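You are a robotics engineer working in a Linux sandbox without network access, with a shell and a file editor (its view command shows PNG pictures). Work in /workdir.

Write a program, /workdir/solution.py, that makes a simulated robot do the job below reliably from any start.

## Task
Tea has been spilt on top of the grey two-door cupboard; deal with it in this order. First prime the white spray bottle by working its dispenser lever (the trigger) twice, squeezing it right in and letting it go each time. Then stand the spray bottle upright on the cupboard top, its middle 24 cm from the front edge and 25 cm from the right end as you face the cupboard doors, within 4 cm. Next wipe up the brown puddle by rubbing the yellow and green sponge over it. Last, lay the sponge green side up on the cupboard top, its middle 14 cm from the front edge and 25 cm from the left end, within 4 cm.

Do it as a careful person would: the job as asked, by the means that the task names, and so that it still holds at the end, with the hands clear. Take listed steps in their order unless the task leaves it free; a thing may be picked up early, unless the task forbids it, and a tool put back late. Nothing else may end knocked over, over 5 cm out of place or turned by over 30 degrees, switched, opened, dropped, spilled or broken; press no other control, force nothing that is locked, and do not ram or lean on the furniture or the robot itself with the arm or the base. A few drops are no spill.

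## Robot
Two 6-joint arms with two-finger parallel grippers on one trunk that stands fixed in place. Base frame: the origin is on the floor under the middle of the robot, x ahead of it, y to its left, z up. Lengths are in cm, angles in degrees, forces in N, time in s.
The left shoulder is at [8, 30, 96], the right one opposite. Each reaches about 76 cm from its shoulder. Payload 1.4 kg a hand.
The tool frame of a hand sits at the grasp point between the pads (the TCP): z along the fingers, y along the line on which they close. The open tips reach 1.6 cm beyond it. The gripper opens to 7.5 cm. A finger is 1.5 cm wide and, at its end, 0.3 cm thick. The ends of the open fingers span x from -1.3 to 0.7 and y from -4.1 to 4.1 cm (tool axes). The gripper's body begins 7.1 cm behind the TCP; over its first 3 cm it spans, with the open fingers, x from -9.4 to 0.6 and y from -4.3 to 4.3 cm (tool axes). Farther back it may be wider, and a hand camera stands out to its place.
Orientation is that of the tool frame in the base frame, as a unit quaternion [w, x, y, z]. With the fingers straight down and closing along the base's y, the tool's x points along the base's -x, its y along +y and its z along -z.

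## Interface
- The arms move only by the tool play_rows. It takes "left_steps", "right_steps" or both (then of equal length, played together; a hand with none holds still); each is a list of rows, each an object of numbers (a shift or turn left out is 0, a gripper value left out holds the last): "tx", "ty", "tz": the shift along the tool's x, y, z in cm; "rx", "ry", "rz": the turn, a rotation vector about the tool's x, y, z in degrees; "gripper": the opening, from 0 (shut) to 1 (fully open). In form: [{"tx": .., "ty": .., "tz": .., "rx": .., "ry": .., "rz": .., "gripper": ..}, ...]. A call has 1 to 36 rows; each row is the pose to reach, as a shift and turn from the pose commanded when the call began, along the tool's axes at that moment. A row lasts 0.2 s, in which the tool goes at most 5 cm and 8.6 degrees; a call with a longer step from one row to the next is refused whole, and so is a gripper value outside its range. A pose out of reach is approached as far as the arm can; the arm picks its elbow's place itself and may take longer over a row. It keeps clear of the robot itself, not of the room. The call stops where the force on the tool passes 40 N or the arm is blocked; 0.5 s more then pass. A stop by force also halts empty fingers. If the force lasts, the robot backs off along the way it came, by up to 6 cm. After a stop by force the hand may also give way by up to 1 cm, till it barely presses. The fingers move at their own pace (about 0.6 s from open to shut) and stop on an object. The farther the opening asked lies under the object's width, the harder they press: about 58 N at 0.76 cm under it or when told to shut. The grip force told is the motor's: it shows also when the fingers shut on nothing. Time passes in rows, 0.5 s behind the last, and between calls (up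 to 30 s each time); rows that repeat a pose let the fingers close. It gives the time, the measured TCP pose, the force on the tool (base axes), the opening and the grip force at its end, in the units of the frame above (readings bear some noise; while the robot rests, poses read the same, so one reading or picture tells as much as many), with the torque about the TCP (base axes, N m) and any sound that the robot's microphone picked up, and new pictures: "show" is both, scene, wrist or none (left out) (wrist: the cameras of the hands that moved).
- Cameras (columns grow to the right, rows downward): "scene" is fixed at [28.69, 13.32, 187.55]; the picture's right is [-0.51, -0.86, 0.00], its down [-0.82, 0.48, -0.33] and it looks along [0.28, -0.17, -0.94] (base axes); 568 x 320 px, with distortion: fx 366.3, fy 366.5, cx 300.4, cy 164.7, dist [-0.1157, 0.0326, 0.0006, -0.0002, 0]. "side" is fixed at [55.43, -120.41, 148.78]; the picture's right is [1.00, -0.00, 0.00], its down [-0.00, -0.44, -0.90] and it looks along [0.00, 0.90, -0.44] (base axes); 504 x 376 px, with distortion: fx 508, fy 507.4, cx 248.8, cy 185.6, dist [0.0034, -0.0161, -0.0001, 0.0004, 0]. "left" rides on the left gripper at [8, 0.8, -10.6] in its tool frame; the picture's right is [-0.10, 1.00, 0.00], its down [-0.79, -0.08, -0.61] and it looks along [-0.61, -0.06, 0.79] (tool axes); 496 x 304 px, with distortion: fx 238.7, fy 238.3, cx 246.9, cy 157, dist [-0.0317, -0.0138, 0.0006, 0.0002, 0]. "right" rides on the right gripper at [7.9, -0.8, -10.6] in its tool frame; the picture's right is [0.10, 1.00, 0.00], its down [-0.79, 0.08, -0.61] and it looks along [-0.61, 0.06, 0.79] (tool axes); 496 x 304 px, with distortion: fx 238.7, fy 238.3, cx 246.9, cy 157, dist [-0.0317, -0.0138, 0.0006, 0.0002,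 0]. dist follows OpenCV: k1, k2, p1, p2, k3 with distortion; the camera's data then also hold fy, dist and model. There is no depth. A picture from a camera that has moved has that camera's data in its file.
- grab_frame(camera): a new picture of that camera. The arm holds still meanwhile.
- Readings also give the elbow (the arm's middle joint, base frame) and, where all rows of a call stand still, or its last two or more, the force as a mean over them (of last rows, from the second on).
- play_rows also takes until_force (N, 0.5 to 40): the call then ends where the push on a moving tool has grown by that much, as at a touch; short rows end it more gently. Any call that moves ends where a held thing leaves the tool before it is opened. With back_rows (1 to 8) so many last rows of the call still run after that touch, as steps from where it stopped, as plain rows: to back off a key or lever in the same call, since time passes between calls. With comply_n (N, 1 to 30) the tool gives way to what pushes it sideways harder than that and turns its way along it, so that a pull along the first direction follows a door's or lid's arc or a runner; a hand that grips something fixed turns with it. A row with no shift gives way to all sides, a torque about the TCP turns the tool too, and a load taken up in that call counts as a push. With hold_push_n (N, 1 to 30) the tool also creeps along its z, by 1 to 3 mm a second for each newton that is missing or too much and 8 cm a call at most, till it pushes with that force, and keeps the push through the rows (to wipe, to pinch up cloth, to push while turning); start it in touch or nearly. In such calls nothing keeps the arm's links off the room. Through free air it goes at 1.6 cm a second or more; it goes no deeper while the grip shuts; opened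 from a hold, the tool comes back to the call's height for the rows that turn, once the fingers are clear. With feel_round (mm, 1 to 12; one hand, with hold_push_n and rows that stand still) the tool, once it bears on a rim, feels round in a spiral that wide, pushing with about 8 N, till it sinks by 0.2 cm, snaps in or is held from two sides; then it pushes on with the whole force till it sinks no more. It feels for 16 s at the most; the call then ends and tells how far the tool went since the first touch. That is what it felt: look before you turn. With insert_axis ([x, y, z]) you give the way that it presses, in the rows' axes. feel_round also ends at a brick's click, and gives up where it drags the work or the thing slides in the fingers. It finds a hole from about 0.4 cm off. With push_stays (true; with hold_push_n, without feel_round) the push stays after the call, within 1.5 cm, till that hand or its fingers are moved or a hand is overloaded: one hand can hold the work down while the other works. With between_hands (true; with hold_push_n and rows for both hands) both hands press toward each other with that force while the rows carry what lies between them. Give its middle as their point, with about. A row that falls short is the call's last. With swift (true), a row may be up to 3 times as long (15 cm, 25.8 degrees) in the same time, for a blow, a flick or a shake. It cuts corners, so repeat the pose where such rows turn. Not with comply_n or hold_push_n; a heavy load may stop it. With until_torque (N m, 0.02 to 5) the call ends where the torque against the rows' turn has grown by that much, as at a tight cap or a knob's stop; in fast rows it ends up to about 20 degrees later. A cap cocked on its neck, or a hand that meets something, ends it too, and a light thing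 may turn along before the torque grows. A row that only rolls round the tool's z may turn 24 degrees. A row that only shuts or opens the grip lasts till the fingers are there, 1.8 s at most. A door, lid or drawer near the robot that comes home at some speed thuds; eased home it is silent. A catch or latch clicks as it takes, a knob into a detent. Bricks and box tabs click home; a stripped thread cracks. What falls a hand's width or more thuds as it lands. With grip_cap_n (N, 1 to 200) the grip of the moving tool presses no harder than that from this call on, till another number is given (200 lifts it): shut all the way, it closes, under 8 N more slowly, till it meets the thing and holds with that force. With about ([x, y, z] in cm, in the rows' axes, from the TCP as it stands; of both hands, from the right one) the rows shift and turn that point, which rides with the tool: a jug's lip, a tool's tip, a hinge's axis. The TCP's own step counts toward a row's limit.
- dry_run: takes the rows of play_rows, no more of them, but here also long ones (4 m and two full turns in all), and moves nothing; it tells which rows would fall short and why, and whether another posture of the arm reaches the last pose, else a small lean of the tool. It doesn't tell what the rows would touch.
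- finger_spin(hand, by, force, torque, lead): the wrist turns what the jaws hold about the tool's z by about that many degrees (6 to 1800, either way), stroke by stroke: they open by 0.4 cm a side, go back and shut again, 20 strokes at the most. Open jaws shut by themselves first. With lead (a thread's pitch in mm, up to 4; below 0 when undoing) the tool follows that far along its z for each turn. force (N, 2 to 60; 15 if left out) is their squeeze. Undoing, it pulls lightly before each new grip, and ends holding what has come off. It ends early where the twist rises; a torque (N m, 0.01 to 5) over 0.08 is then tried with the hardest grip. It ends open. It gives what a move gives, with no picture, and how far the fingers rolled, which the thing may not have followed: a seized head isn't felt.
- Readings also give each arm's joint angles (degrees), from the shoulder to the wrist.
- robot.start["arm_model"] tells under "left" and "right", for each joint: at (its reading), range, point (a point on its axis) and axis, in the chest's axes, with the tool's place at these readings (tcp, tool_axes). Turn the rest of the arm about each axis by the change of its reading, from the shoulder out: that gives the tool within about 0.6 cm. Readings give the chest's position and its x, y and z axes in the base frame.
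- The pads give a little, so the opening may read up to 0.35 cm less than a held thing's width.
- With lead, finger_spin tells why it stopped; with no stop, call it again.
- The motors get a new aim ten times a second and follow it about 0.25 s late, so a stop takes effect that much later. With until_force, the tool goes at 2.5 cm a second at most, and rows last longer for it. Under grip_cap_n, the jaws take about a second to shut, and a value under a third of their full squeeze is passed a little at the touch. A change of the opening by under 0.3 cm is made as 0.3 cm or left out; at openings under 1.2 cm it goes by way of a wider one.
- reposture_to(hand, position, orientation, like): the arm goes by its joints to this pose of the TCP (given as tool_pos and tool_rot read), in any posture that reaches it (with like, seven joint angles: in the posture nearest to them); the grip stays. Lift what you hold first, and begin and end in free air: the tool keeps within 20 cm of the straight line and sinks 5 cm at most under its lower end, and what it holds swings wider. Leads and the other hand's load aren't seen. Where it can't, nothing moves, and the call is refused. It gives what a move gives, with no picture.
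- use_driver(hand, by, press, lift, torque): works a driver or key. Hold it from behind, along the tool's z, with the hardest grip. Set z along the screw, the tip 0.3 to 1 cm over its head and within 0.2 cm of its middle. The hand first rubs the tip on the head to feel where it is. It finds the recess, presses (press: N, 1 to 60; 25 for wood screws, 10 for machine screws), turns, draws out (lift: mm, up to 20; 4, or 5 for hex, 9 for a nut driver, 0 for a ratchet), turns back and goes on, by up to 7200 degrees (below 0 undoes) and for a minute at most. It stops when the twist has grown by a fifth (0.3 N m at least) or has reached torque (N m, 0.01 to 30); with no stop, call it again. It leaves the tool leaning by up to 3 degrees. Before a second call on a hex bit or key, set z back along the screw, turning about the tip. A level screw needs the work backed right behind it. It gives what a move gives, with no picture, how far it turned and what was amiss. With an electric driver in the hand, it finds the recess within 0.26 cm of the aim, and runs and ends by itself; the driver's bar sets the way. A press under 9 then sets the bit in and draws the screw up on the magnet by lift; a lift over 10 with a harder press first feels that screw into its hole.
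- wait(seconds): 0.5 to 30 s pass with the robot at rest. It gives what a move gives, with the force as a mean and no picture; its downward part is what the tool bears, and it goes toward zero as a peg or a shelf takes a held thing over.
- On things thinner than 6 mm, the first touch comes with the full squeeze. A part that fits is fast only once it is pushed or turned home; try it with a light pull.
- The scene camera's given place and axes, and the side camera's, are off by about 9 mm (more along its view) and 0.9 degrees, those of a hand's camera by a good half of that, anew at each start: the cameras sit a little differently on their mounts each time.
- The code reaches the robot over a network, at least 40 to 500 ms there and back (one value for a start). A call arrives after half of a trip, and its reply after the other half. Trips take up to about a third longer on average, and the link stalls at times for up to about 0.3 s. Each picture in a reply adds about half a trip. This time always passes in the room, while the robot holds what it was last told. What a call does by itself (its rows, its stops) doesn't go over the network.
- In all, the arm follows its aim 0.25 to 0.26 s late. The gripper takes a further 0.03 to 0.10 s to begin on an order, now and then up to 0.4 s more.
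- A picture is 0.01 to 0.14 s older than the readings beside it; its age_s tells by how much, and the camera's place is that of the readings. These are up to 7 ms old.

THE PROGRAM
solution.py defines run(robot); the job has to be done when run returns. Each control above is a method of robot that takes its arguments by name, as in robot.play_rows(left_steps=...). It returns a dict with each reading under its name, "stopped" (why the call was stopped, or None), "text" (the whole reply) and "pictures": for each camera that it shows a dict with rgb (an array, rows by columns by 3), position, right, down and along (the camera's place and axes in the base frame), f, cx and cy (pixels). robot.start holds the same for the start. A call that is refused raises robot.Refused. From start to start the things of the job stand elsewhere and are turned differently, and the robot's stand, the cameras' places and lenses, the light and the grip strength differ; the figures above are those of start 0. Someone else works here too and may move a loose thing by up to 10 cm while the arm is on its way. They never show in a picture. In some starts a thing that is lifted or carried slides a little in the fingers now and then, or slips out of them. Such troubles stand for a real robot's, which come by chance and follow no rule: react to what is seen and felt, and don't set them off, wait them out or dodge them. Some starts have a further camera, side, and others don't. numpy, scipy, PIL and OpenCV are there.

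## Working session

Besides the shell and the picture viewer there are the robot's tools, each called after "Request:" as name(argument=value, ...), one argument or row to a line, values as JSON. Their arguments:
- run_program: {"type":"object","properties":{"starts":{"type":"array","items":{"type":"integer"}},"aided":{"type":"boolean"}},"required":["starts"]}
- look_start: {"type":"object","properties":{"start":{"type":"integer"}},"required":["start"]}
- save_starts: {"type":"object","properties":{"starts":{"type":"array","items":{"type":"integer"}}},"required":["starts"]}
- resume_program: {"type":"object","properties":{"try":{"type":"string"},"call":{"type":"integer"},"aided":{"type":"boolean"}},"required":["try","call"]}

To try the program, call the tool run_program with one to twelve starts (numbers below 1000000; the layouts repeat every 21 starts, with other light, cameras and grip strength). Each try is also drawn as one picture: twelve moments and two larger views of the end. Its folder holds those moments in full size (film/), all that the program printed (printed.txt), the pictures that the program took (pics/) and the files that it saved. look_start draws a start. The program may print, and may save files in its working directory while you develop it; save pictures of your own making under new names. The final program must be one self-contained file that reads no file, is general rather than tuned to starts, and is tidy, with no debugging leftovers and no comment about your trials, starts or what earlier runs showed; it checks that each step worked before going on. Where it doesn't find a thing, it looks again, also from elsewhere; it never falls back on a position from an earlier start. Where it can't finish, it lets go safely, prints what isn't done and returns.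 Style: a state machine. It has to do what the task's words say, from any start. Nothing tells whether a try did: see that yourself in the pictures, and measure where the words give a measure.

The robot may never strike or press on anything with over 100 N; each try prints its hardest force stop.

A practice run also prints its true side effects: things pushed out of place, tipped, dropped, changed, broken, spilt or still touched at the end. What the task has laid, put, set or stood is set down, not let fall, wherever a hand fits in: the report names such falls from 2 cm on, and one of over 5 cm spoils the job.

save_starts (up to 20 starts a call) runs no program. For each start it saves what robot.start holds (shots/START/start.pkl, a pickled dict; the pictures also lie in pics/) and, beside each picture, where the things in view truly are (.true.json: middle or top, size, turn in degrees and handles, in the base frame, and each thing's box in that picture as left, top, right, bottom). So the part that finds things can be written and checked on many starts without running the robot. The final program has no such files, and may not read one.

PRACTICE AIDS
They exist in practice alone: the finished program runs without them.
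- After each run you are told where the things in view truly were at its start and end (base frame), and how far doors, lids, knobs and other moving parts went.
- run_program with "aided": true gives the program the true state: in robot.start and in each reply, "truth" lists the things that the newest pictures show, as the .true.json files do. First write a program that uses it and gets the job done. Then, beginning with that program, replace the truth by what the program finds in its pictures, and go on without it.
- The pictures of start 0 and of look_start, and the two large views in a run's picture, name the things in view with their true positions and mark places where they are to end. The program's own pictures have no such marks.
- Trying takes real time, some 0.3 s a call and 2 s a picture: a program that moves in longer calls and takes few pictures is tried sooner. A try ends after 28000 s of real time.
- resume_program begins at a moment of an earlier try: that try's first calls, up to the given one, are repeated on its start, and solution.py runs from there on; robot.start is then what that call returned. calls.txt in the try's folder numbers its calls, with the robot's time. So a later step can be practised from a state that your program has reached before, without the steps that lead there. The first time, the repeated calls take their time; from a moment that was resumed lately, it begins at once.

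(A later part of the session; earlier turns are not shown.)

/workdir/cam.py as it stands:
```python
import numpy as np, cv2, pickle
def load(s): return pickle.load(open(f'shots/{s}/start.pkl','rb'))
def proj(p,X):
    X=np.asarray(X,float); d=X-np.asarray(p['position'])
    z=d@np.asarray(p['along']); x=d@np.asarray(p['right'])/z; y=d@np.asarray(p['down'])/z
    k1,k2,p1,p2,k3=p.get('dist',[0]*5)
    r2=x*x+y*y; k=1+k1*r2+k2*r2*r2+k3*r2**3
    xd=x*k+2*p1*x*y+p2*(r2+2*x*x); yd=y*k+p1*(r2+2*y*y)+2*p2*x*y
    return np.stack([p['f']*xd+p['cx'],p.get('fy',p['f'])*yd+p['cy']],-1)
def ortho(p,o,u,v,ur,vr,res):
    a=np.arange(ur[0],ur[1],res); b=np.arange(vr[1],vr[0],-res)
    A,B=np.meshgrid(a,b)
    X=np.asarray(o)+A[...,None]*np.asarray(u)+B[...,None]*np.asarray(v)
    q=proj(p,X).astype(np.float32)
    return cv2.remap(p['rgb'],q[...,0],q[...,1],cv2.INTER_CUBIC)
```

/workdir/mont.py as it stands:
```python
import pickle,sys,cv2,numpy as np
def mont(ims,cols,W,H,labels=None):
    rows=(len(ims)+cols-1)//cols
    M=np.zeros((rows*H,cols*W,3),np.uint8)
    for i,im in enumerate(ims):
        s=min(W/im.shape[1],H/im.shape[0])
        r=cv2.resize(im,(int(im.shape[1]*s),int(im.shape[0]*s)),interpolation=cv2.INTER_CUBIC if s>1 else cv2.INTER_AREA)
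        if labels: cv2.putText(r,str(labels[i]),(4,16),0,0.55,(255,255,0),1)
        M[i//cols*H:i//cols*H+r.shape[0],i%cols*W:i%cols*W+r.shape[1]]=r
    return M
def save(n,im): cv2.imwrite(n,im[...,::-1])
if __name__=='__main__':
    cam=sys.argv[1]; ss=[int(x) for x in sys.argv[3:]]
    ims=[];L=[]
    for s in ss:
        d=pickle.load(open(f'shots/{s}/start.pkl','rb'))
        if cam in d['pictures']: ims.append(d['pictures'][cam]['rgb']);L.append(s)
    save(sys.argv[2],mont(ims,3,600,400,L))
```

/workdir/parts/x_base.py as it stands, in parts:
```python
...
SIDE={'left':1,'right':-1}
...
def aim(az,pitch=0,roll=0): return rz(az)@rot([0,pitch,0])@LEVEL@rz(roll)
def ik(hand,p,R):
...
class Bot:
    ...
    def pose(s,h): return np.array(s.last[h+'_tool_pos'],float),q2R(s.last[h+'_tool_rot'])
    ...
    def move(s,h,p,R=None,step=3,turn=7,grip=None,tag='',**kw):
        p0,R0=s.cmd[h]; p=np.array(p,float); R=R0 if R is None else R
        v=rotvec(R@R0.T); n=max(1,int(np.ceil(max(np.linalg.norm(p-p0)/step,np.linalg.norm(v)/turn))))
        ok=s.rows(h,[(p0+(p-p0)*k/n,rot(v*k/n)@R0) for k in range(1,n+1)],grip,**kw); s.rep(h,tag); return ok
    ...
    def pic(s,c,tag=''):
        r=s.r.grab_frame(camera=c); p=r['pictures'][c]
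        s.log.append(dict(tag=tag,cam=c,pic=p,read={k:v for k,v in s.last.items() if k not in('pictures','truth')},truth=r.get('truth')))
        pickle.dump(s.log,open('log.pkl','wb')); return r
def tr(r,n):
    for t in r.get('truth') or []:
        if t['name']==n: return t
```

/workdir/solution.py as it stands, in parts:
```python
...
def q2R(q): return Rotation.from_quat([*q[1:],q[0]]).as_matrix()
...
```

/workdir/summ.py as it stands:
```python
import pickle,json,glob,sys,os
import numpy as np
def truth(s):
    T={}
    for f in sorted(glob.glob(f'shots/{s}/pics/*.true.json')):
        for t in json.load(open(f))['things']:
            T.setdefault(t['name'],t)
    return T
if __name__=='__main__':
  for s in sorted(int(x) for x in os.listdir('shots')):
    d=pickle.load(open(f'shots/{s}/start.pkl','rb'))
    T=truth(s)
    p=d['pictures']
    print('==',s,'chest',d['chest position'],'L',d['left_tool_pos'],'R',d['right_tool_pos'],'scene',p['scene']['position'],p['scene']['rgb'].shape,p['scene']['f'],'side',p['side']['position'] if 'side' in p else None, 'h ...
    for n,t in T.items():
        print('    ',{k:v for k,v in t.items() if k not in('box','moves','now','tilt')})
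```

```bash
cd /workdir && ls runs/* runs/002_start10/*/ | head -70; head -c 2500 runs/002_start10/printed.txt | tail -c 1600; cat > vl.py <<'E'
import sys,pickle
from mont import *
L=pickle.load(open(sys.argv[1]+'/log.pkl','rb'))
idx=[int(x) for x in sys.argv[2:]] or range(len(L))
save('v/a.png',mont([np.clip(L[i]['pic']['rgb']*1.5,0,255).astype(np.uint8) for i in idx],min(len(idx),3 if len(idx)<10 else 4),496,304,[f"{i} {L[i]['tag']}" for i in idx]))
E
python3 vl.py runs/002_start10
```

```text
runs/002_start10:
calls.txt
film
film.png
log.pkl
pics
printed.txt
solution.py

runs/002_start10/film/:
00_0s.png
01_0s.png
02_7s.png
03_7s.png
04_10s.png
05_10s.png
06_15s.png
07_15s.png
08_21s.png
09_21s.png
10_25s.png
11_25s.png

runs/002_start10/pics/:
000_left.json
000_left.png
000_right.json
000_right.png
000_scene.json
000_scene.png
000_side.json
000_side.png
002_left.json
002_left.png
005_right.json
005_right.png
007_right.json
007_right.png
009_right.json
009_right.png
010_scene.json
010_scene.png
013_left.json
013_left.png
016_left.json
016_left.png
018_left.json
018_left.png
019_side.json
019_side.png
022_left.json
022_left.png
025_left.json
025_left.png
027_left.json
027_left.png
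029_left.json
029_left.png
031_left.json
031_left.png
17.85, 101.3]
left_tool_rot: [0.707, 0.006, 0.707, -0.009]
left_wrist_force: [-0.9, 0.7, 0.9]
left_ft_torque: [0.0, 0.08, 0.03]
left_width: 7.49
left_finger_force: 0.1
left_joint angles: [27.5, -6.2, 0.0, 151.0, -54.8, 116.3, 0.3]
left_elbow: [5.18, 30.41, 122.2]
right_tool_pos: [39.78, -30.34, 88.42]
right_tool_rot: [0.002, 0.0, 1.0, -0.004]
right_wrist_force: [-0.8, -0.4, 0.1]
right_ft_torque: [0.0, 0.02, 0.0]
right_width: 7.49
right_finger_force: 0.1
right_joint angles: [-0.3, 26.8, 0.0, 93.3, 59.7, 90.5, -0.3]
right_elbow: [19.89, -30.1, 119.61]
left joints allow a turn about the tool's z of: [110.0, -110.0]
chest position: [-0.01, 0.01, 95.99]
chest axes: [[1.0, 0.0, 0.0], [0.0, 1.0, 0.0], [0.0, 0.0, 1.0]]
dict_keys(['stopped', 'text', 'taken', 'truth', 'pictures']) taken
 right t 7.1 p [ 36.27 -12.17 103.43] err [ 0.27 -0.17  0.43] rerr [-0.09 -0.68 -0.51] F [0.2, -0.2, 4.1] w 7.49 0.1 q [4.1, -9.4, 0.0, 147.8, -48.8, 19.5, -0.3] None
 right t 8.6 p [ 35.8   -8.07 102.92] err [-0.2  -0.07 -0.08] rerr [ 0.32  0.21 -0.04] F [-4.1, -0.5, -2.8] w 7.49 0.0 q [17.8, -7.4, 0.0, 118.3, 23.6, 36.5, -38.0] None
 right t 9.9 p [ 37.65  -0.16 101.93] err [-0.35 -0.16 -0.07] rerr [-0.01  0.27  0.07] F [-4.1, -2.4, -1.0] w 7.49 0.2 q [29.7, 2.7, 0.0, 112.5, 11.2, 45.6, -27.0] None
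 right t 13.3 p [ 39.84 -29.83  90.09] err [-0.16  0.17  0.09] rerr [-0.12 -0.27  0.44] F [-5.2, 0.1, -0.9] w 7.49 0.2 q [0.3, 0.1, 0.0, 125.4, 24.2, 90.0, -0.2] None
 left t 14.3 p [ 49.92  17.73 101.14] err [-0.28  0.06  0.14] rerr [-0.24  0.   -0.05] F [-5.9, 0.7, 0.4] w 7.49 0.1 q [23.7, 3.5, 0.0, 142
```

View /workdir/v/a.png

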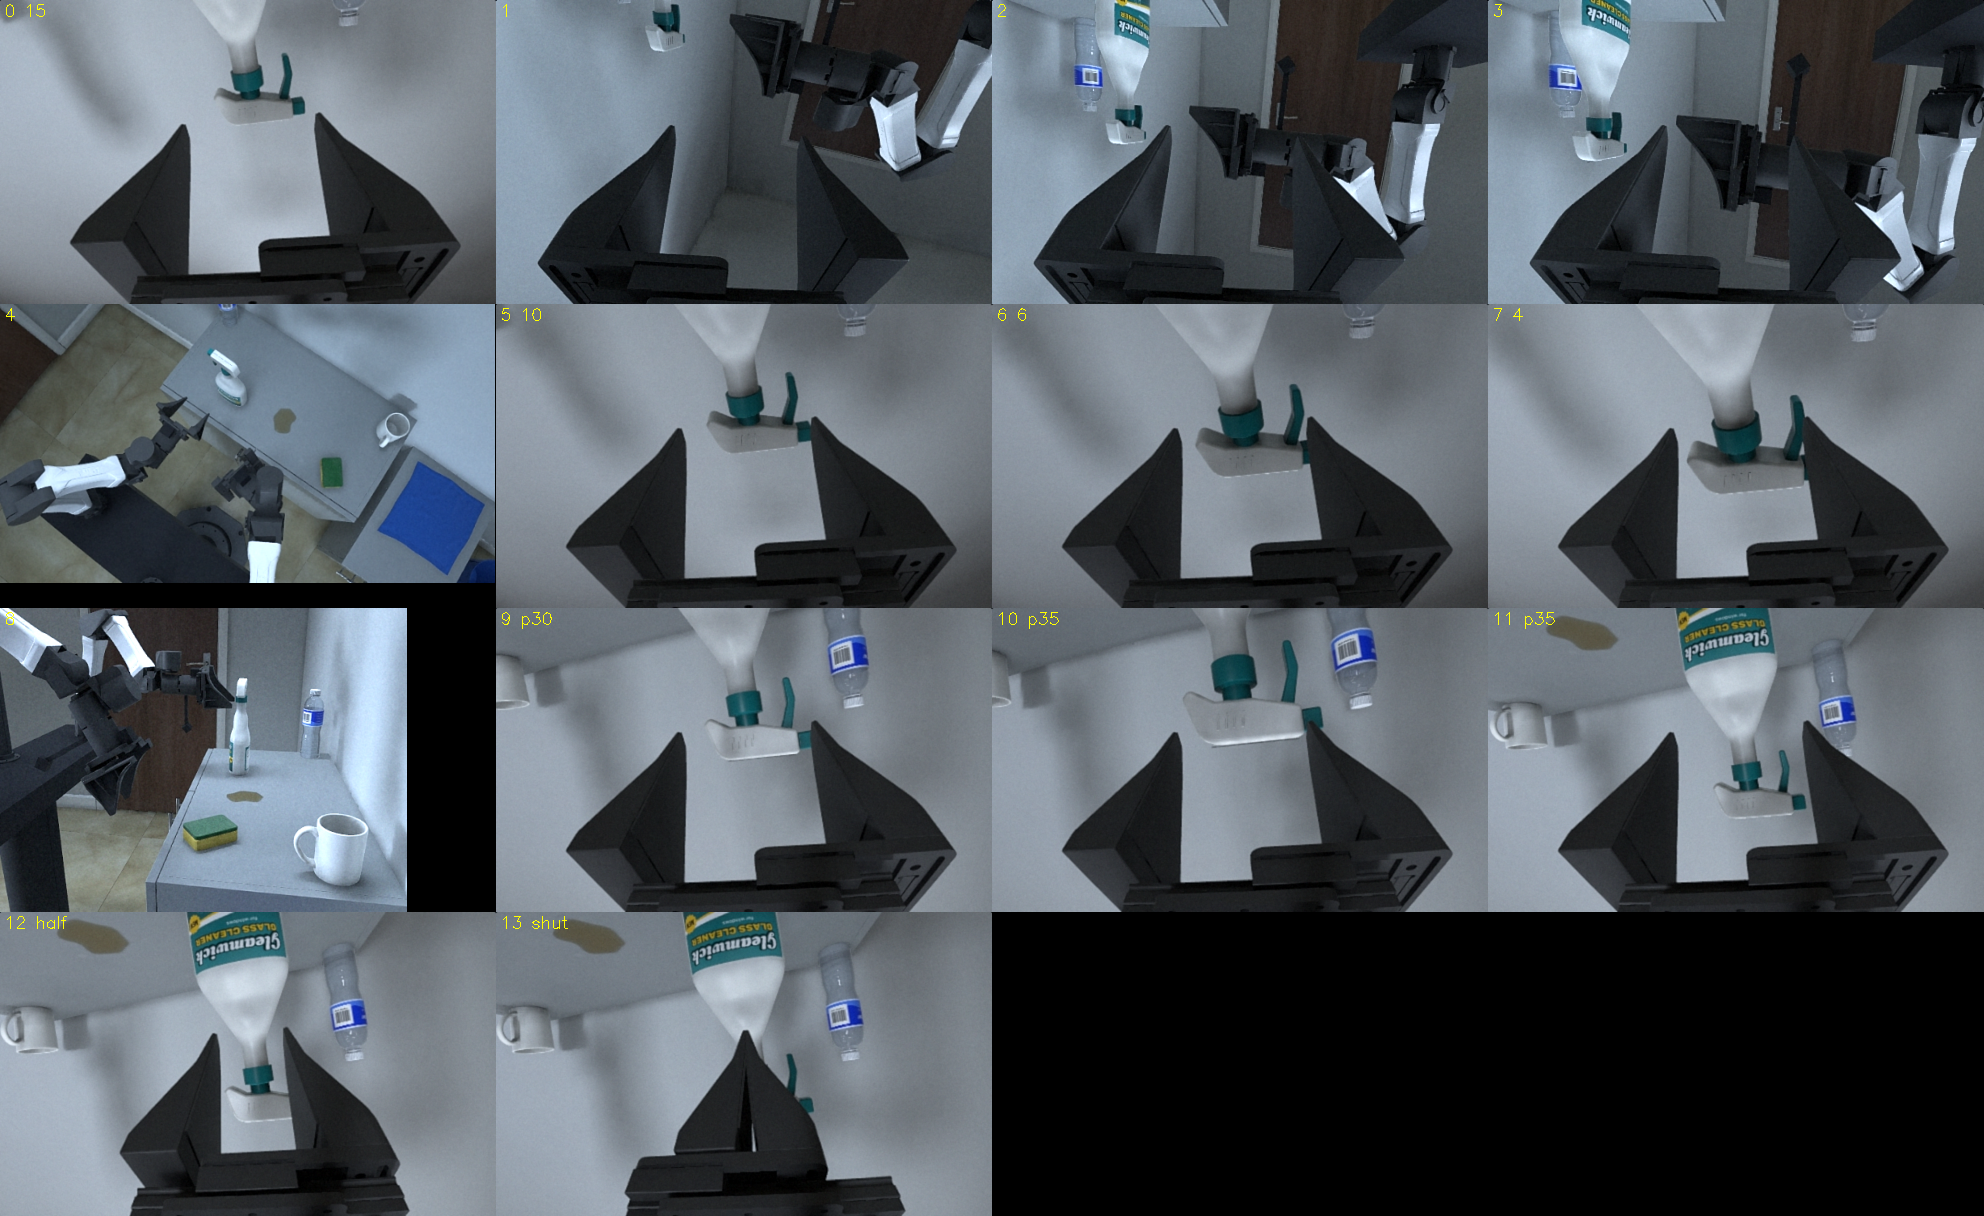

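```bash
cd /workdir && cat > t3.py <<'E'
from cam import *; from mont import *
from solution import q2R
L=pickle.load(open('runs/002_start10/log.pkl','rb'))
ims=[]
for i,yy in [(3,0),(8,0)]:
    e=L[i]; p=np.array(e['read']['left_tool_pos']);R=q2R(e['read']['left_tool_rot'])
    im=ortho(e['pic'],p+R[:,1]*yy,R[:,2],-R[:,0],(-28,8),(-13,14),1/22.)
    im=(255*(im/255.)**.5).astype(np.uint8)
    for z in range(-28,8,2):
        for x in range(-12,14,2): cv2.circle(im,((z+28)*22,(14-x)*22),1 if x or z else 3,(255,255,0),-1)
    ims.append(im)
c=[]
for i,(x,y) in [(10,(180,10)),(7,(180,70))]:
    im=L[i]['pic']['rgb'][y:y+135,x:x+165]; c.append(cv2.resize(np.clip(im*1.7,0,255).astype(np.uint8)[::-1,::-1],(792,648),interpolation=cv2.INTER_CUBIC))
save('v/a.png',np.vstack([np.hstack(ims),np.hstack(c)]))
E
python3 t3.py
```

```text
(no output)
```

View /workdir/v/a.png

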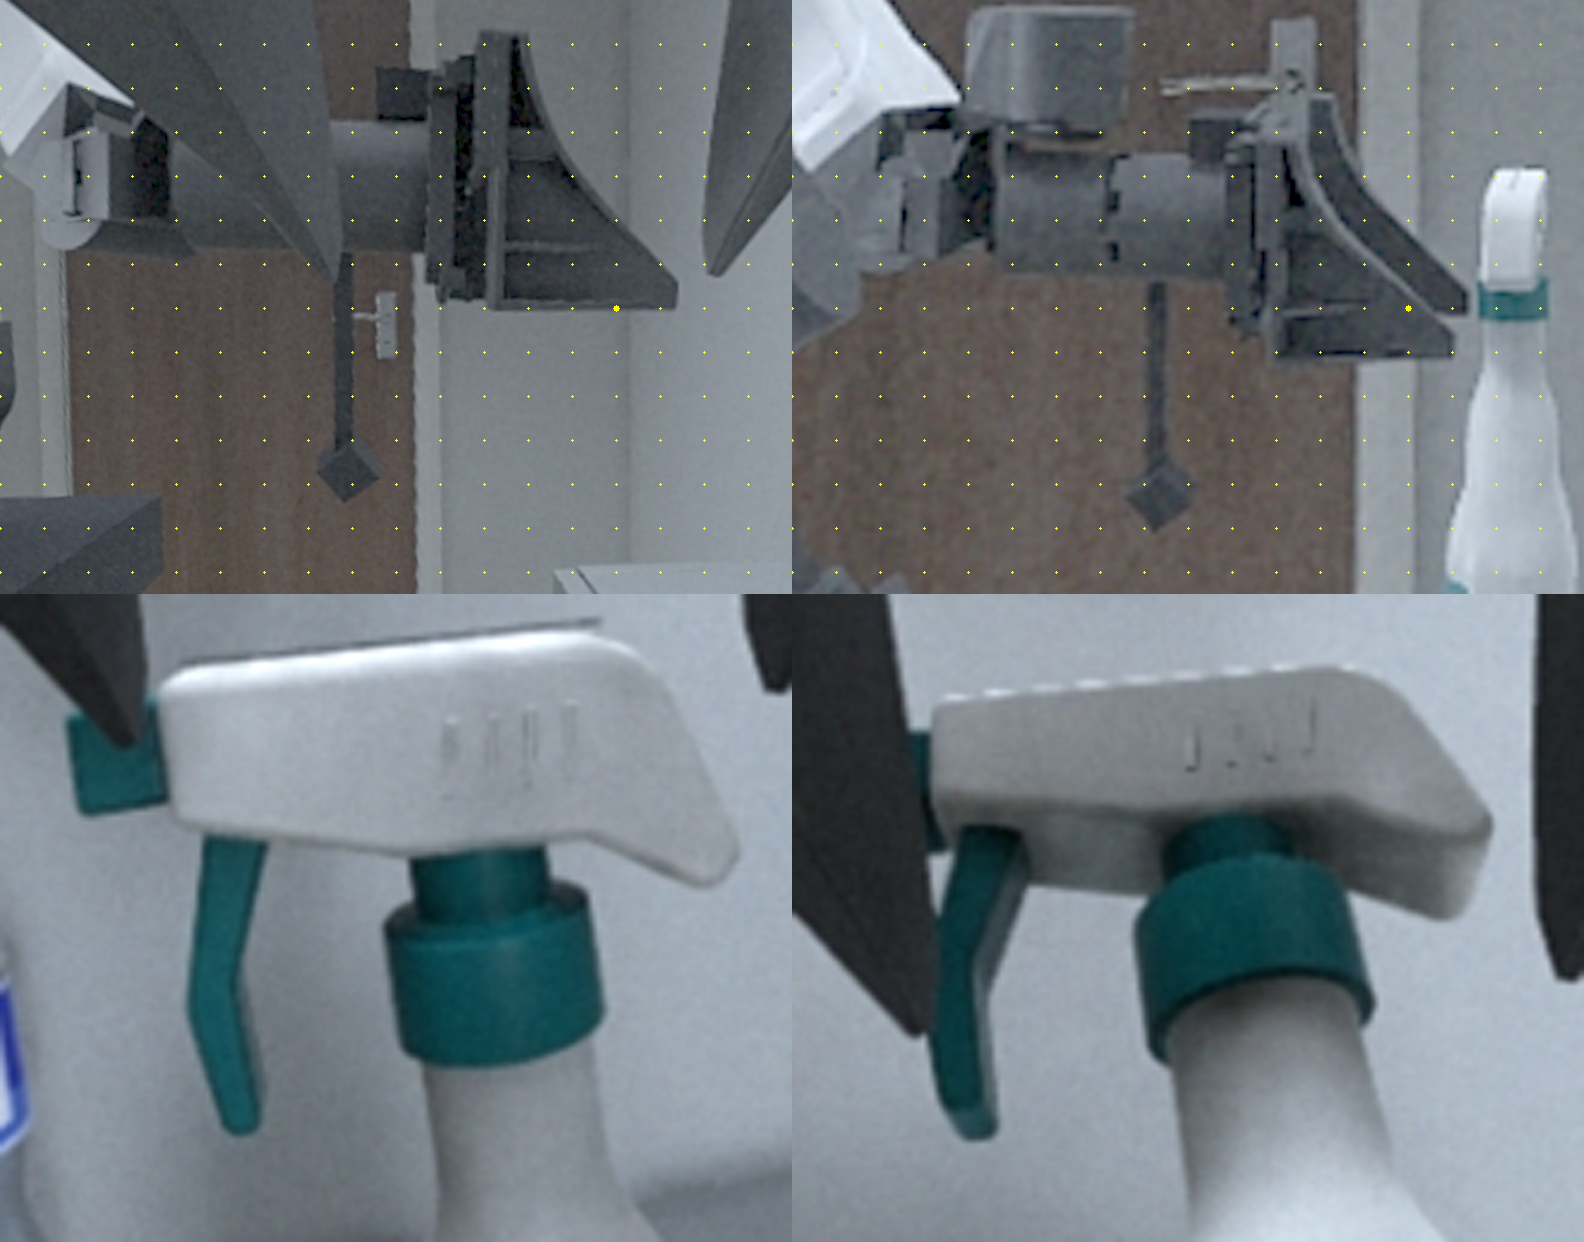

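```bash
cd /workdir
cat > t4.py <<'E'
from cam import *; from summ import truth; from mont import *
np.set_printoptions(precision=2,suppress=True,linewidth=200)
ims=[]
for s in range(20):
    d=load(s);T=truth(s);c=np.array(T['supply cupboard top']['top']);p=d['pictures']['scene']
    im=ortho(p,c,[0,-1,0],[1,0,0],(-50,50),(-28,28),.25)
    g=np.median(im[60:170,100:300].reshape(-1,3),0)
    f=cv2.GaussianBlur(im.astype(np.float32),(0,0),1.5)/g
    yel=(f[...,0]-f[...,2]); m=((yel>.2)&(f[...,0]>.9*f[...,1])).astype(np.uint8); m[:50]=0;m[180:]=0;m[:,:150]=0;m[:,245:]=0
    n,l,st,ce=cv2.connectedComponentsWithStats(m); k=1+np.argmax(st[1:,4]); 
    q=proj(p,np.array(T['sponge']['centre'])+[0,0,1.6]).astype(int); F=p['rgb']/g
    w=F[q[1]-12:q[1]+12,q[0]-12:q[0]+12].reshape(-1,3); w=w[np.argsort(w[:,0]-w[:,1])[:100]]
    q=proj(p,np.array(T['spray bottle']['centre'])+[0,0,10]).astype(int)
    t=F[q[1]-25:q[1]+25,q[0]-25:q[0]+25].reshape(-1,3); t=t[np.argsort(t[:,0]-t[:,1])[:15]]
    print(s,g,'pud',np.median(f[l==k],0),'rel',np.array([28-ce[k,1]/4,50-ce[k,0]/4]),st[k,[3,2]]/4,'green',np.median(w,0),'teal',np.median(t,0))
    im=np.clip(im/g*140,0,255).astype(np.uint8)
    for a in (40,360):
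        for b in (32,192): cv2.circle(im,(a,b),2,(255,0,0),-1)
    ims.append(im)
save('v/a.png',mont(ims,4,400,224,list(range(20))))
E
python3 t4.py
```

```text
0 [ 80.  93. 104.] pud [0.81 0.73 0.58] rel [-5.51 -3.03] [7.   5.25] green [0.28 0.59 0.37] teal [0.31 1.   1.03]
1 [ 78.  92. 105.] pud [0.85 0.77 0.62] rel [-7.52 -0.34] [7.25 5.25] green [0.28 0.61 0.37] teal [0.33 1.02 1.04]
2 [ 78.  90. 102.] pud [0.81 0.74 0.58] rel [-7.36 -0.15] [7. 5.] green [0.3  0.63 0.39] teal [0.28 1.   1.03]
3 [67. 76. 83.] pud [0.81 0.73 0.57] rel [-7.52 -1.65] [7.5 5.5] green [0.25 0.59 0.35] teal [0.3  1.05 1.07]
4 [ 82.  95. 108.] pud [0.82 0.73 0.56] rel [-7.89 -3.82] [7.5 5.5] green [0.33 0.64 0.42] teal [0.49 0.96 0.96]
5 [64. 74. 84.] pud [0.81 0.74 0.58] rel [-8.16  0.08] [6.75 5.  ] green [0.27 0.62 0.37] teal [0.28 0.82 0.86]
6 [68. 78. 86.] pud [0.83 0.74 0.58] rel [-7.38 -4.05] [7.25 5.5 ] green [0.25 0.6  0.36] teal [0.32 0.96 1.  ]
7 [68. 78. 88.] pud [0.79 0.7  0.53] rel [-7.53 -1.93] [7.25 5.  ] green [0.43 0.68 0.49] teal [0.24 0.63 0.65]
8 [ 81.  91. 104.] pud [0.83 0.77 0.6 ] rel [-6.   -1.63] [7.  5.5] green [0.28 0.62 0.38] teal [0.31 1.   1.02]
9 [60. 69. 78.] pud [0.83 0.74 0.59] rel [-8.97 -1.41] [7.5  5.75] green [0.25 0.59 0.35] teal [0.28 0.99 1.05]
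10 [72. 85. 96.] pud [0.83 0.75 0.6 ] rel [-6.35 -0.09] [7.25 5.5 ] green [0.25 0.59 0.35] teal [0.29 1.   1.04]
11 [ 80.  90. 101.] pud [0.8  0.73 0.56] rel [-3.63 -1.95] [3.5  3.25] green [0.44 0.7  0.5 ] teal [0.45 0.97 0.98]
12 [79. 86. 93.] pud [0.79 0.71 0.53] rel [-5.37 -1.09] [7.5 5.5] green [0.46 0.71 0.51] teal [0.15 0.51 0.56]
13 [ 82.  94. 103.] pud [0.8  0.72 0.55] rel [-7.48  1.36] [7.25 5.5 ] green [0.28 0.57 0.36] teal [0.39 0.91 0.87]
14 [ 83.  95. 104.] pud [0.85 0.77 0.61] rel [-9.87 -3.72] [7.25 5.25] green [0.31 0.65 0.4 ] teal [0.34 0.97 0.99]
15 [ 81.  93. 105.] pud [0.81 0.73 0.56] rel [-4.84 -1.17] [7.  5.5] green [0.31 0.63 0.4 ] teal [0.16 0.51 0.53]
16 [74. 83. 89.] pud [0.82 0.74 0.57] rel [-7.21 -0.99] [7.25 5.25] green [0.28 0.63 0.37] teal [0.32 1.02 1.04]
17 [70. 81. 90.] pud [0.83 0.74 0.58] rel [-7.01 -0.76] [7.5 5.5] green [0.27 0.64 0.39] teal [0.34 0.88 0.91]
18 [72. 78. 87.] pud [0.82 0.74 0.57] rel [-6.22 -1.49] [7.25 5.5 ] green [0.26 0.58 0.34] teal [0.42 1.   1.02]
19 [ 90.  97. 101.] pud [0.83 0.75 0.59] rel [-8.46 -2.89] [7.5 5.5] green [0.3  0.64 0.38] teal [0.31 1.07 1.08]
```

View /workdir/v/a.png

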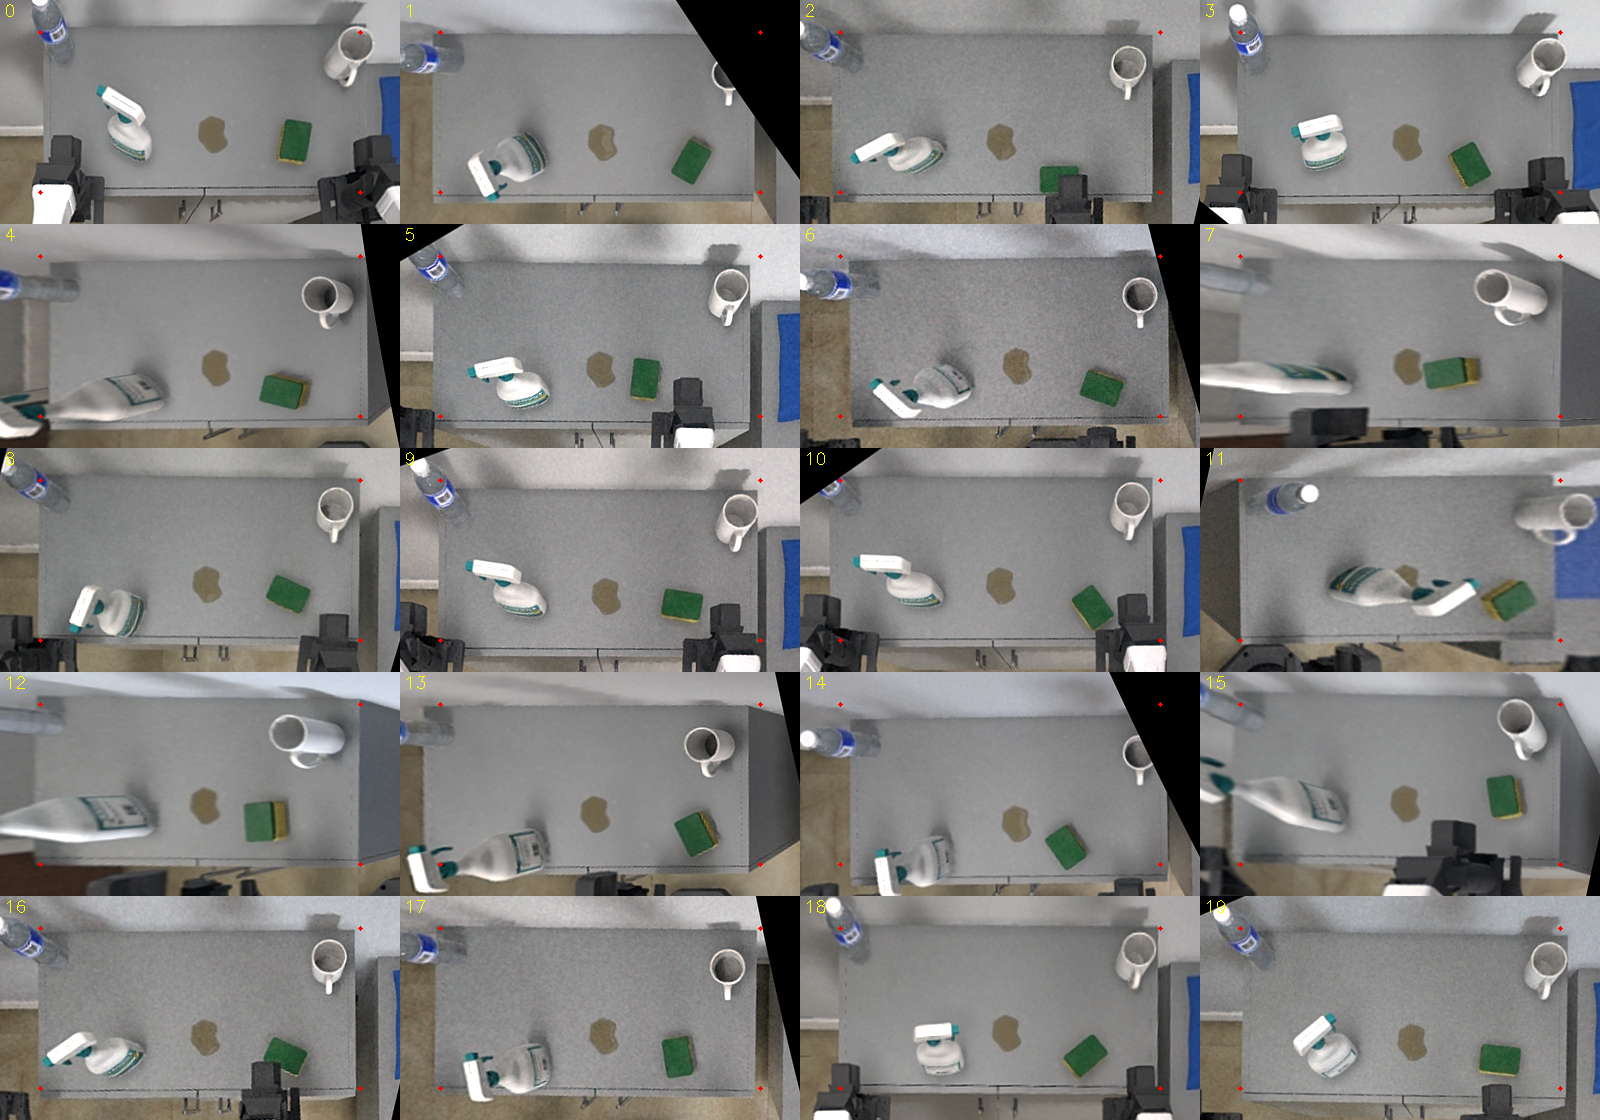

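```bash
cd /workdir && cat > parts/a_geom.py <<'E'
import itertools
from dataclasses import dataclass

import cv2
import numpy as np
from scipy.spatial.transform import Rotation

TOP_Z = 80.0
TOP_DEPTH, TOP_LENGTH = 40.0, 80.0
UP = np.array([0.0, 0.0, 1.0])


# ---------------------------------------------------------------- geometry

def rot(vector):
    return Rotation.from_rotvec(np.radians(vector)).as_matrix()


def rotvec(matrix):
    return np.degrees(Rotation.from_matrix(matrix).as_rotvec())


def yawed(angle):
    c, s = np.cos(np.radians(angle)), np.sin(np.radians(angle))
    return np.array([[c, -s, 0.0], [s, c, 0.0], [0.0, 0.0, 1.0]])


def wrap(angle, period=360.0):
    return (angle + period / 2) % period - period / 2


def heading(vector):
    return float(np.degrees(np.arctan2(vector[1], vector[0])))


def gap(a, b):
    """Distance between two points as seen from above."""
    return float(np.hypot(a[0] - b[0], a[1] - b[1]))


class Pose:
    """A rigid transform: position p and rotation matrix R."""

    def __init__(self, p=(0.0, 0.0, 0.0), R=None):
        self.p = np.array(p, float)
        self.R = np.eye(3) if R is None else R

    def __matmul__(self, other):
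        return Pose(self.p + self.R @ other.p, self.R @ other.R)

    def inverse(self):
        return Pose(-self.R.T @ self.p, self.R.T)

    def apply(self, points):
        return np.asarray(points, float) @ self.R.T + self.p

    def shifted(self, shift):
        return Pose(self.p + shift, self.R)

    def blend(self, other, share):
        turn = rotvec(other.R @ self.R.T)
        return Pose(self.p + share * (other.p - self.p), rot(share * turn) @ self.R)

    @property
    def yaw(self):
        return heading(self.R[:, 0])

    @property
    def tilt(self):
        return float(np.degrees(np.arccos(np.clip(self.R[2, 2], -1, 1))))


def standing(xy, yaw):
    """The pose of a thing that rests on the cupboard top."""
    return Pose([xy[0], xy[1], TOP_Z], yawed(yaw))


E
cat > parts/b_view.py <<'E'
# ---------------------------------------------------------------- pictures

def ramp(value, low, high):
    return np.clip((value - low) / (high - low), 0.0, 1.0)


def blur(image, sigma):
    return cv2.GaussianBlur(image.astype(np.float32), (0, 0), sigma)


def grown(mask, radius):
    disc = cv2.getStructuringElement(cv2.MORPH_ELLIPSE, (2 * radius + 1, 2 * radius + 1))
    return cv2.dilate(mask.astype(np.uint8), disc) > 0


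def blobs(mask, least):
    """The pixels (column, row) of each patch of a mask, largest patch first."""
    count, labels, stats, _ = cv2.connectedComponentsWithStats(mask.astype(np.uint8))
    order = sorted(range(1, count), key=lambda k: -stats[k, cv2.CC_STAT_AREA])
    return [np.argwhere(labels == k)[:, ::-1] for k in order if stats[k, cv2.CC_STAT_AREA] >= least]


def balanced(rgb):
    """The picture with its colour cast removed; its prevailing grey becomes (1, 1, 1)."""
    pixels = blur(rgb, 2.0)[::3, ::3].reshape(-1, 3) + 1.0
    pixels = pixels[(pixels[:, 1] > np.percentile(pixels[:, 1], 35)) & (pixels.max(axis=1) < 250)]
    tint = np.log(pixels[:, [0, 2]] / pixels[:, [1]])
    counts, reds, blues = np.histogram2d(*tint.T, bins=60, range=[[-0.35, 0.25], [-0.17, 0.43]])
    i, j = np.unravel_index(np.argmax(blur(counts, 1.5)), counts.shape)
    nearest = np.argsort(np.hypot(tint[:, 0] - reds[i] - 0.005, tint[:, 1] - blues[j] - 0.005))
    return (rgb / pixels[nearest[:len(nearest) // 4]].mean(axis=0)).astype(np.float32)


def teal(image):
    r, g, b = cv2.split(image + 0.03)
    return ramp(1 - r / g, 0.12, 0.58) * ramp(b / g, 0.72, 0.84) * ramp(b / g, 1.38, 1.22)


def green(image):
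    r, g, b = cv2.split(image + 0.03)
    return ramp(1 - r / g, 0.04, 0.26) * ramp(1 - b / g, 0.10, 0.19)


def yellow(image):
    r, g, b = cv2.split(image + 0.03)
    return ramp(1 - b / g, 0.15, 0.45) * ramp(r / g, 0.74, 0.96)


def brown(image):
    r, g, b = cv2.split(image + 0.03)
    return np.clip((r - b) / g, 0.0, None) * (r > 0.97 * g)


class View:
    """A picture with its camera; pose is the camera's (right, down, along)."""

    def __init__(self, picture):
        self.image = balanced(np.asarray(picture["rgb"])[..., :3])
        self.pose = Pose(picture["position"],
                         np.column_stack([picture[key] for key in ("right", "down", "along")]))
        self.focal = np.array([picture["f"], picture.get("fy", picture["f"])], float)
        self.centre = np.array([picture["cx"], picture["cy"]], float)
        self.dist = np.array(picture.get("dist", np.zeros(5)), float)
        self.size = np.array(self.image.shape[1::-1])
        self.clear = np.ones(self.image.shape[:2], np.float32)

    def project(self, points):
        local = (np.asarray(points, float) - self.pose.p) @ self.pose.R
        depth = np.maximum(local[..., 2], 0.5)
        x, y = local[..., 0] / depth, local[..., 1] / depth
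        k1, k2, p1, p2, k3 = self.dist
        r2 = np.minimum(x * x + y * y, 2.5)
        k = 1 + r2 * (k1 + r2 * (k2 + r2 * k3))
        bent = np.stack([x * k + 2 * p1 * x * y + p2 * (r2 + 2 * x * x),
                         y * k + p1 * (r2 + 2 * y * y) + 2 * p2 * x * y], axis=-1)
        return np.clip(bent * self.focal + self.centre, -3000, 3000)

    def rays(self, pixels):
        flat = (np.asarray(pixels, float).reshape(-1, 1, 2) - self.centre) / self.focal
        xy = cv2.undistortPoints(flat, np.eye(3), self.dist)[:, 0]
        return np.column_stack([xy, np.ones(len(xy))]) @ self.pose.R.T

    def on_level(self, pixels, z):
        rays = self.rays(pixels)
        return self.pose.p + rays * ((z - self.pose.p[2]) / np.minimum(rays[:, 2:], -1e-3))

    def sample(self, layer, points):
        """Values of a picture layer at a grid of points, zero outside the picture."""
        where = self.project(points).astype(np.float32)
        return cv2.remap(layer, where[..., 0], where[..., 1], cv2.INTER_LINEAR)


E
cat > cal1.py <<'E'
exec(open('parts/a_geom.py').read()+open('parts/b_view.py').read())
import pickle
from mont import *
np.set_printoptions(precision=2,suppress=True,linewidth=200)
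def ring(a,b,z,n=20):
    t=np.arange(n)*2*np.pi/n; return np.column_stack([a*np.cos(t),b*np.sin(t),np.full(n,z)])
def slab(o,h): return np.array([(u,v,z) for u,z in o for v in(-h,h)])
P0=dict(cr=1.7,c0=20.6,c1=22.5,sr=1.15,h0=23.5,h1=24.5,nr=1.5,hw=1.25,n0=4.5,n1=5.8,nz0=25,nz1=26.6,nw=.8,tw=.55,tu0=3.3,tu1=4.1,ku0=3.9,pu0=3.9,pu1=4.4,pz=19.9)
def model(m):
    g=type('o',(),m)
    return [(np.vstack([ring(5.3,2.9,10.5),ring(g.nr,g.nr,17.8)]),0,(10.5,17.8)),
     (np.vstack([ring(g.nr,g.nr,17.8),ring(g.nr,g.nr,g.c0)]),0,(17.8,20.5)),
     (np.vstack([ring(g.cr,g.cr,g.c0),ring(g.cr,g.cr,g.c1)]),1,(20.5,22.5)),
     (np.vstack([ring(g.sr,g.sr,g.c1),ring(g.sr,g.sr,g.h0)]),1,(22.5,23.5)),
     (slab([(g.tu0,g.h1-.35),(g.tu1,g.h1-.1),(4.6,22),(g.ku0,22)],g.tw),1,(22,23.5)),
     (slab([(g.pu0,g.pz),(g.pu1,g.pz),(4.6,22),(g.ku0,22)],g.tw),1,(19.9,22)),
     (slab([(-3.5,g.h0),(1.2,g.h0),(g.n0,g.h1),(g.n0,27),(-2.6,26.8)],g.hw),0,(23.5,27)),
     (slab([(g.n0,g.nz0),(g.n1,g.nz0),(g.n1,g.nz1),(g.n0,g.nz1)],g.nw),1,(23.5,27))]
def render(view,parts,pose,box,S=6):
    eye=pose.inverse().apply(view.pose.p)
    can=np.zeros(((box[3]-box[1])*S,(box[2]-box[0])*S),np.uint8)
    for pts,val,(a,b) in sorted(parts,key=lambda p:(-max(p[2][0]-eye[2],eye[2]-p[2][1],0),-max(p[0][:,0].min()-eye[0],eye[0]-p[0][:,0].max()))):
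        px=((view.project(pose.apply(pts))-box[:2]+.5)*S-.5)*16
        cv2.fillConvexPoly(can,cv2.convexHull(px.astype(np.int32)),int(255*val),shift=4)
    return cv2.resize(can,None,fx=1/S,fy=1/S,interpolation=cv2.INTER_AREA)/np.float32(255)
L=pickle.load(open('runs/002_start10/log.pkl','rb'))
B=standing([60.2,17.25],89); C=np.array([1.5,0,22.])
def posed(x): 
    R=rot(x[3:])@B.R; return Pose(B.apply(C)+x[:3]-R@C,R)
V=[];X=[]
for i in [0,2,3,5,6,7,9,10,11]:
    v=View(L[i]['pic']); t=teal(v.image)
    q=v.project(B.apply(slab([(-4,17),(8,17),(8,29),(-4,29)],3)))
    box=np.r_[np.maximum(q.min(0),0),np.minimum(q.max(0),v.size)].astype(int)
    sl=np.s_[box[1]:box[3],box[0]:box[2]]
    dark=(blur(v.image,1)[...,1]<.4)&~grown(t>.3,2)
    V.append((v,box,t[sl],1.-grown(dark,3)[sl])); X.append(np.zeros(6))
def res(k,x,parts,sig):
    v,box,t,w=V[k]; return blur((render(v,parts,posed(x),box)-t)*w,sig).ravel()
st=np.array([.06,.06,.06,1,1,1])
parts=model(P0)
for k in range(len(V)):
    for sig,n in [(12,3),(8,3),(5,3),(3,6),(2,6),(1,6)]:
        for it in range(4):
            x=X[k];r=res(k,x,parts,sig);J=np.array([(res(k,x+d,parts,sig)-res(k,x-d,parts,sig))/2 for d in np.diag(st)[:n]]).T
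            x[:n]-=np.clip(np.linalg.solve(J.T@J+.002*np.eye(n),J.T@r),-12,12)*st[:n]
P=dict(P0);keys=list(P)
for it in range(10):
    parts=model(P);N=len(keys)+6*len(V);H=np.zeros((N,N));g=np.zeros(N);tot=0
    pp=[(model({**P,a:P[a]+.05}),model({**P,a:P[a]-.05})) for a in keys]
    for k in range(len(V)):
        x=X[k];r=res(k,x,parts,1);tot+=r@r
        J=np.array([(res(k,x,a,1)-res(k,x,b,1))/2 for a,b in pp]+[(res(k,x+d,parts,1)-res(k,x-d,parts,1))/2 for d in np.diag(st)]).T
        ix=np.r_[:len(keys),len(keys)+6*k+np.arange(6)];H[np.ix_(ix,ix)]+=J.T@J;g[ix]+=J.T@r
    for j,a in enumerate(keys): H[j,j]+=.03; g[j]+=.03*(P[a]-P0[a])/.05
    d=-np.linalg.solve(H+.02*np.eye(N),g)
    for j,a in enumerate(keys): P[a]+=d[j]*.05
    for k in range(len(V)): X[k]+=d[len(keys)+6*k:][:6]*st
    print(round(tot,1),end=' ')
print({a:round(float(b),2) for a,b in P.items()}); print(np.array(X))
ims=[]
for k,(v,box,t,w) in enumerate(V):
    m=render(v,model(P),posed(X[k]),box); ims.append((np.dstack([m,t,.5*(1-w)])*255).astype(np.uint8))
save('v/a.png',mont(ims,5,300,300))
E
time python3 cal1.py
```

```text
638.0 229.6 176.1 163.9 150.8 146.6 144.6 143.8 142.8 142.0 {'cr': 1.54, 'c0': 20.69, 'c1': 22.41, 'sr': 1.01, 'h0': 23.56, 'h1': 24.57, 'nr': 1.44, 'hw': 1.16, 'n0': 4.41, 'n1': 5.86, 'nz0': 25.05, 'nz1': 26.47, 'nw': 0.56, 'tw': 0.58, 'tu0': 3.4, 'tu1': 3.93, 'ku0': 4.18, 'pu0': 4.04, 'pu1': 4.36, 'pz': 19.98}
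[[ 0.12  0.21  0.55 -4.22 -5.27 -3.73]
 [ 2.47  5.81  2.48 -0.21 -2.05  1.71]
 [ 0.89  2.83  2.2   0.97 -1.27  0.57]
 [-0.12  0.41  0.29 -4.93 -4.07 -1.64]
 [-0.25  0.43  0.17 -4.56 -4.51 -1.38]
 [-0.28  0.44  0.2  -3.95 -4.84 -1.66]
 [-0.28  0.31  0.09 -4.15 -0.45 -4.16]
 [-0.31  0.08 -0.09 -4.89  5.2  -4.09]
 [-0.14  0.66  0.36 -3.4  -3.73 -1.71]]
real	0m5.003s
user	0m8.042s
sys	0m0.116s
```

View /workdir/v/a.png

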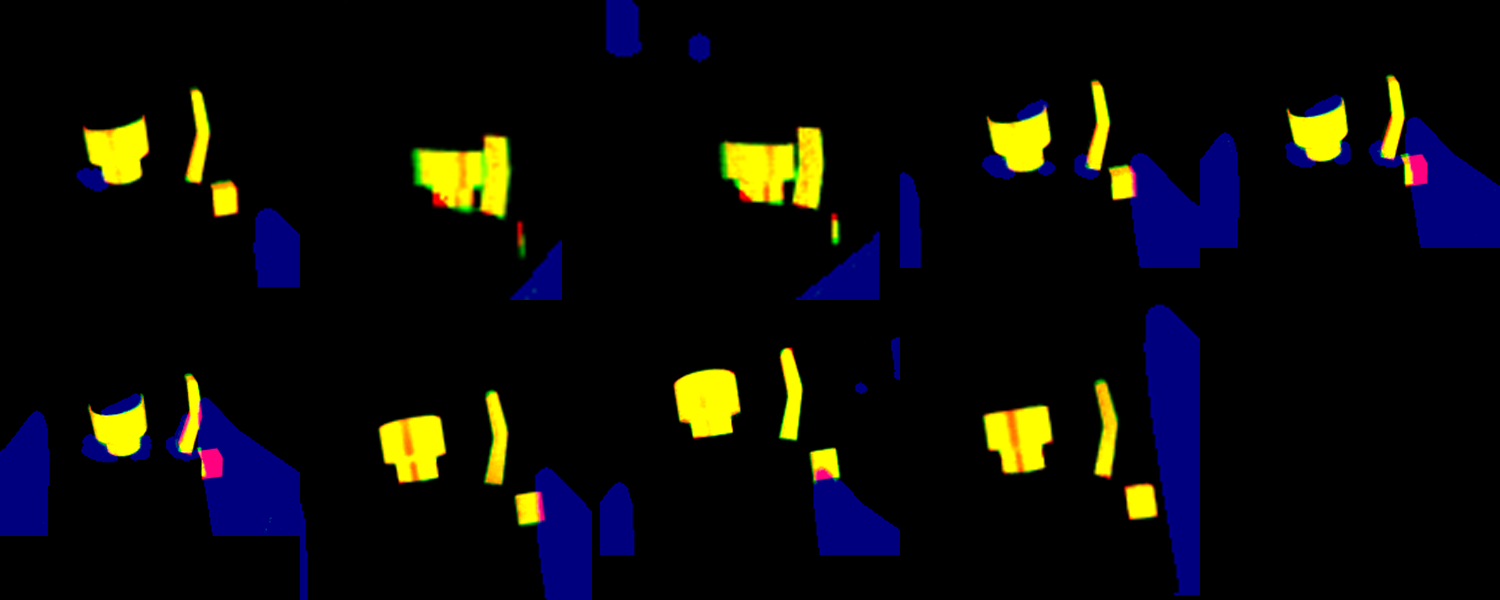

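```bash
cd /workdir && cat > e2.py <<'E'
def ok(h,p,R):
    q,D=ik(h,np.array(p),R); return D<50.5 and abs(q[3])<85 and abs(q[4])<80 and abs(q[5])<105 and q[2]<165
def run(robot):
    b=Bot(robot)
    b.move('left',[41,36,108],aim(0,0)); b.pic('left','cal')
    b.move('right',[41,-36,108],aim(0,0)); b.pic('right','cal')
    r=b.pic('scene','park')
    for h in ['left','right']:
        t=tr(r,'spray bottle'); y=t['yaw']+180; B=np.array(t['centre']); B[2]=80
        rad=np.degrees(np.arctan2(B[1]-30*SIDE[h],B[0]-6))
        c=[( abs((y+k-rad+180)%360-180)+(30 if k%180==0 else 0),(y+k+180)%360-180) for k in (0,90,180,270)]
        az=min(c)[1]; R=aim(az,0); f=R[:,2]
        if not ok(h,B+[0,0,20]-f*7,R): continue
        b.move(h,B+[0,0,20]-f*17,R)
        for d in (14,7):
            b.move(h,B+[0,0,20]-f*d,R); r2=b.pic(h,'bottle%d'%d)
            t2=tr(r2,'spray bottle')
            if t2 is None or np.hypot(*(np.array(t2['centre'])-B)[:2])>1: print('MOVED',t2); break
        b.move(h,B+[0,0,20]-f*17,R); b.move(h,[41,36*SIDE[h],108],aim(0,0)); r=b.pic('scene','park')
    t=tr(r,'sponge'); S=np.array(t['centre']); S[2]=82.3
    rad=np.degrees(np.arctan2(S[1]+30,S[0]-6)); R=aim(rad,55)
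    b.move('right',S+[-3,0,18],R); b.pic('right','sponge18')
    b.move('right',S+[0,0,9],R); b.pic('right','sponge9')
    b.move('right',S+[0,0,4.5],R); b.pic('right','sponge4')
E
cat parts/x_base.py e2.py > solution.py
```

```text
(no output)
```

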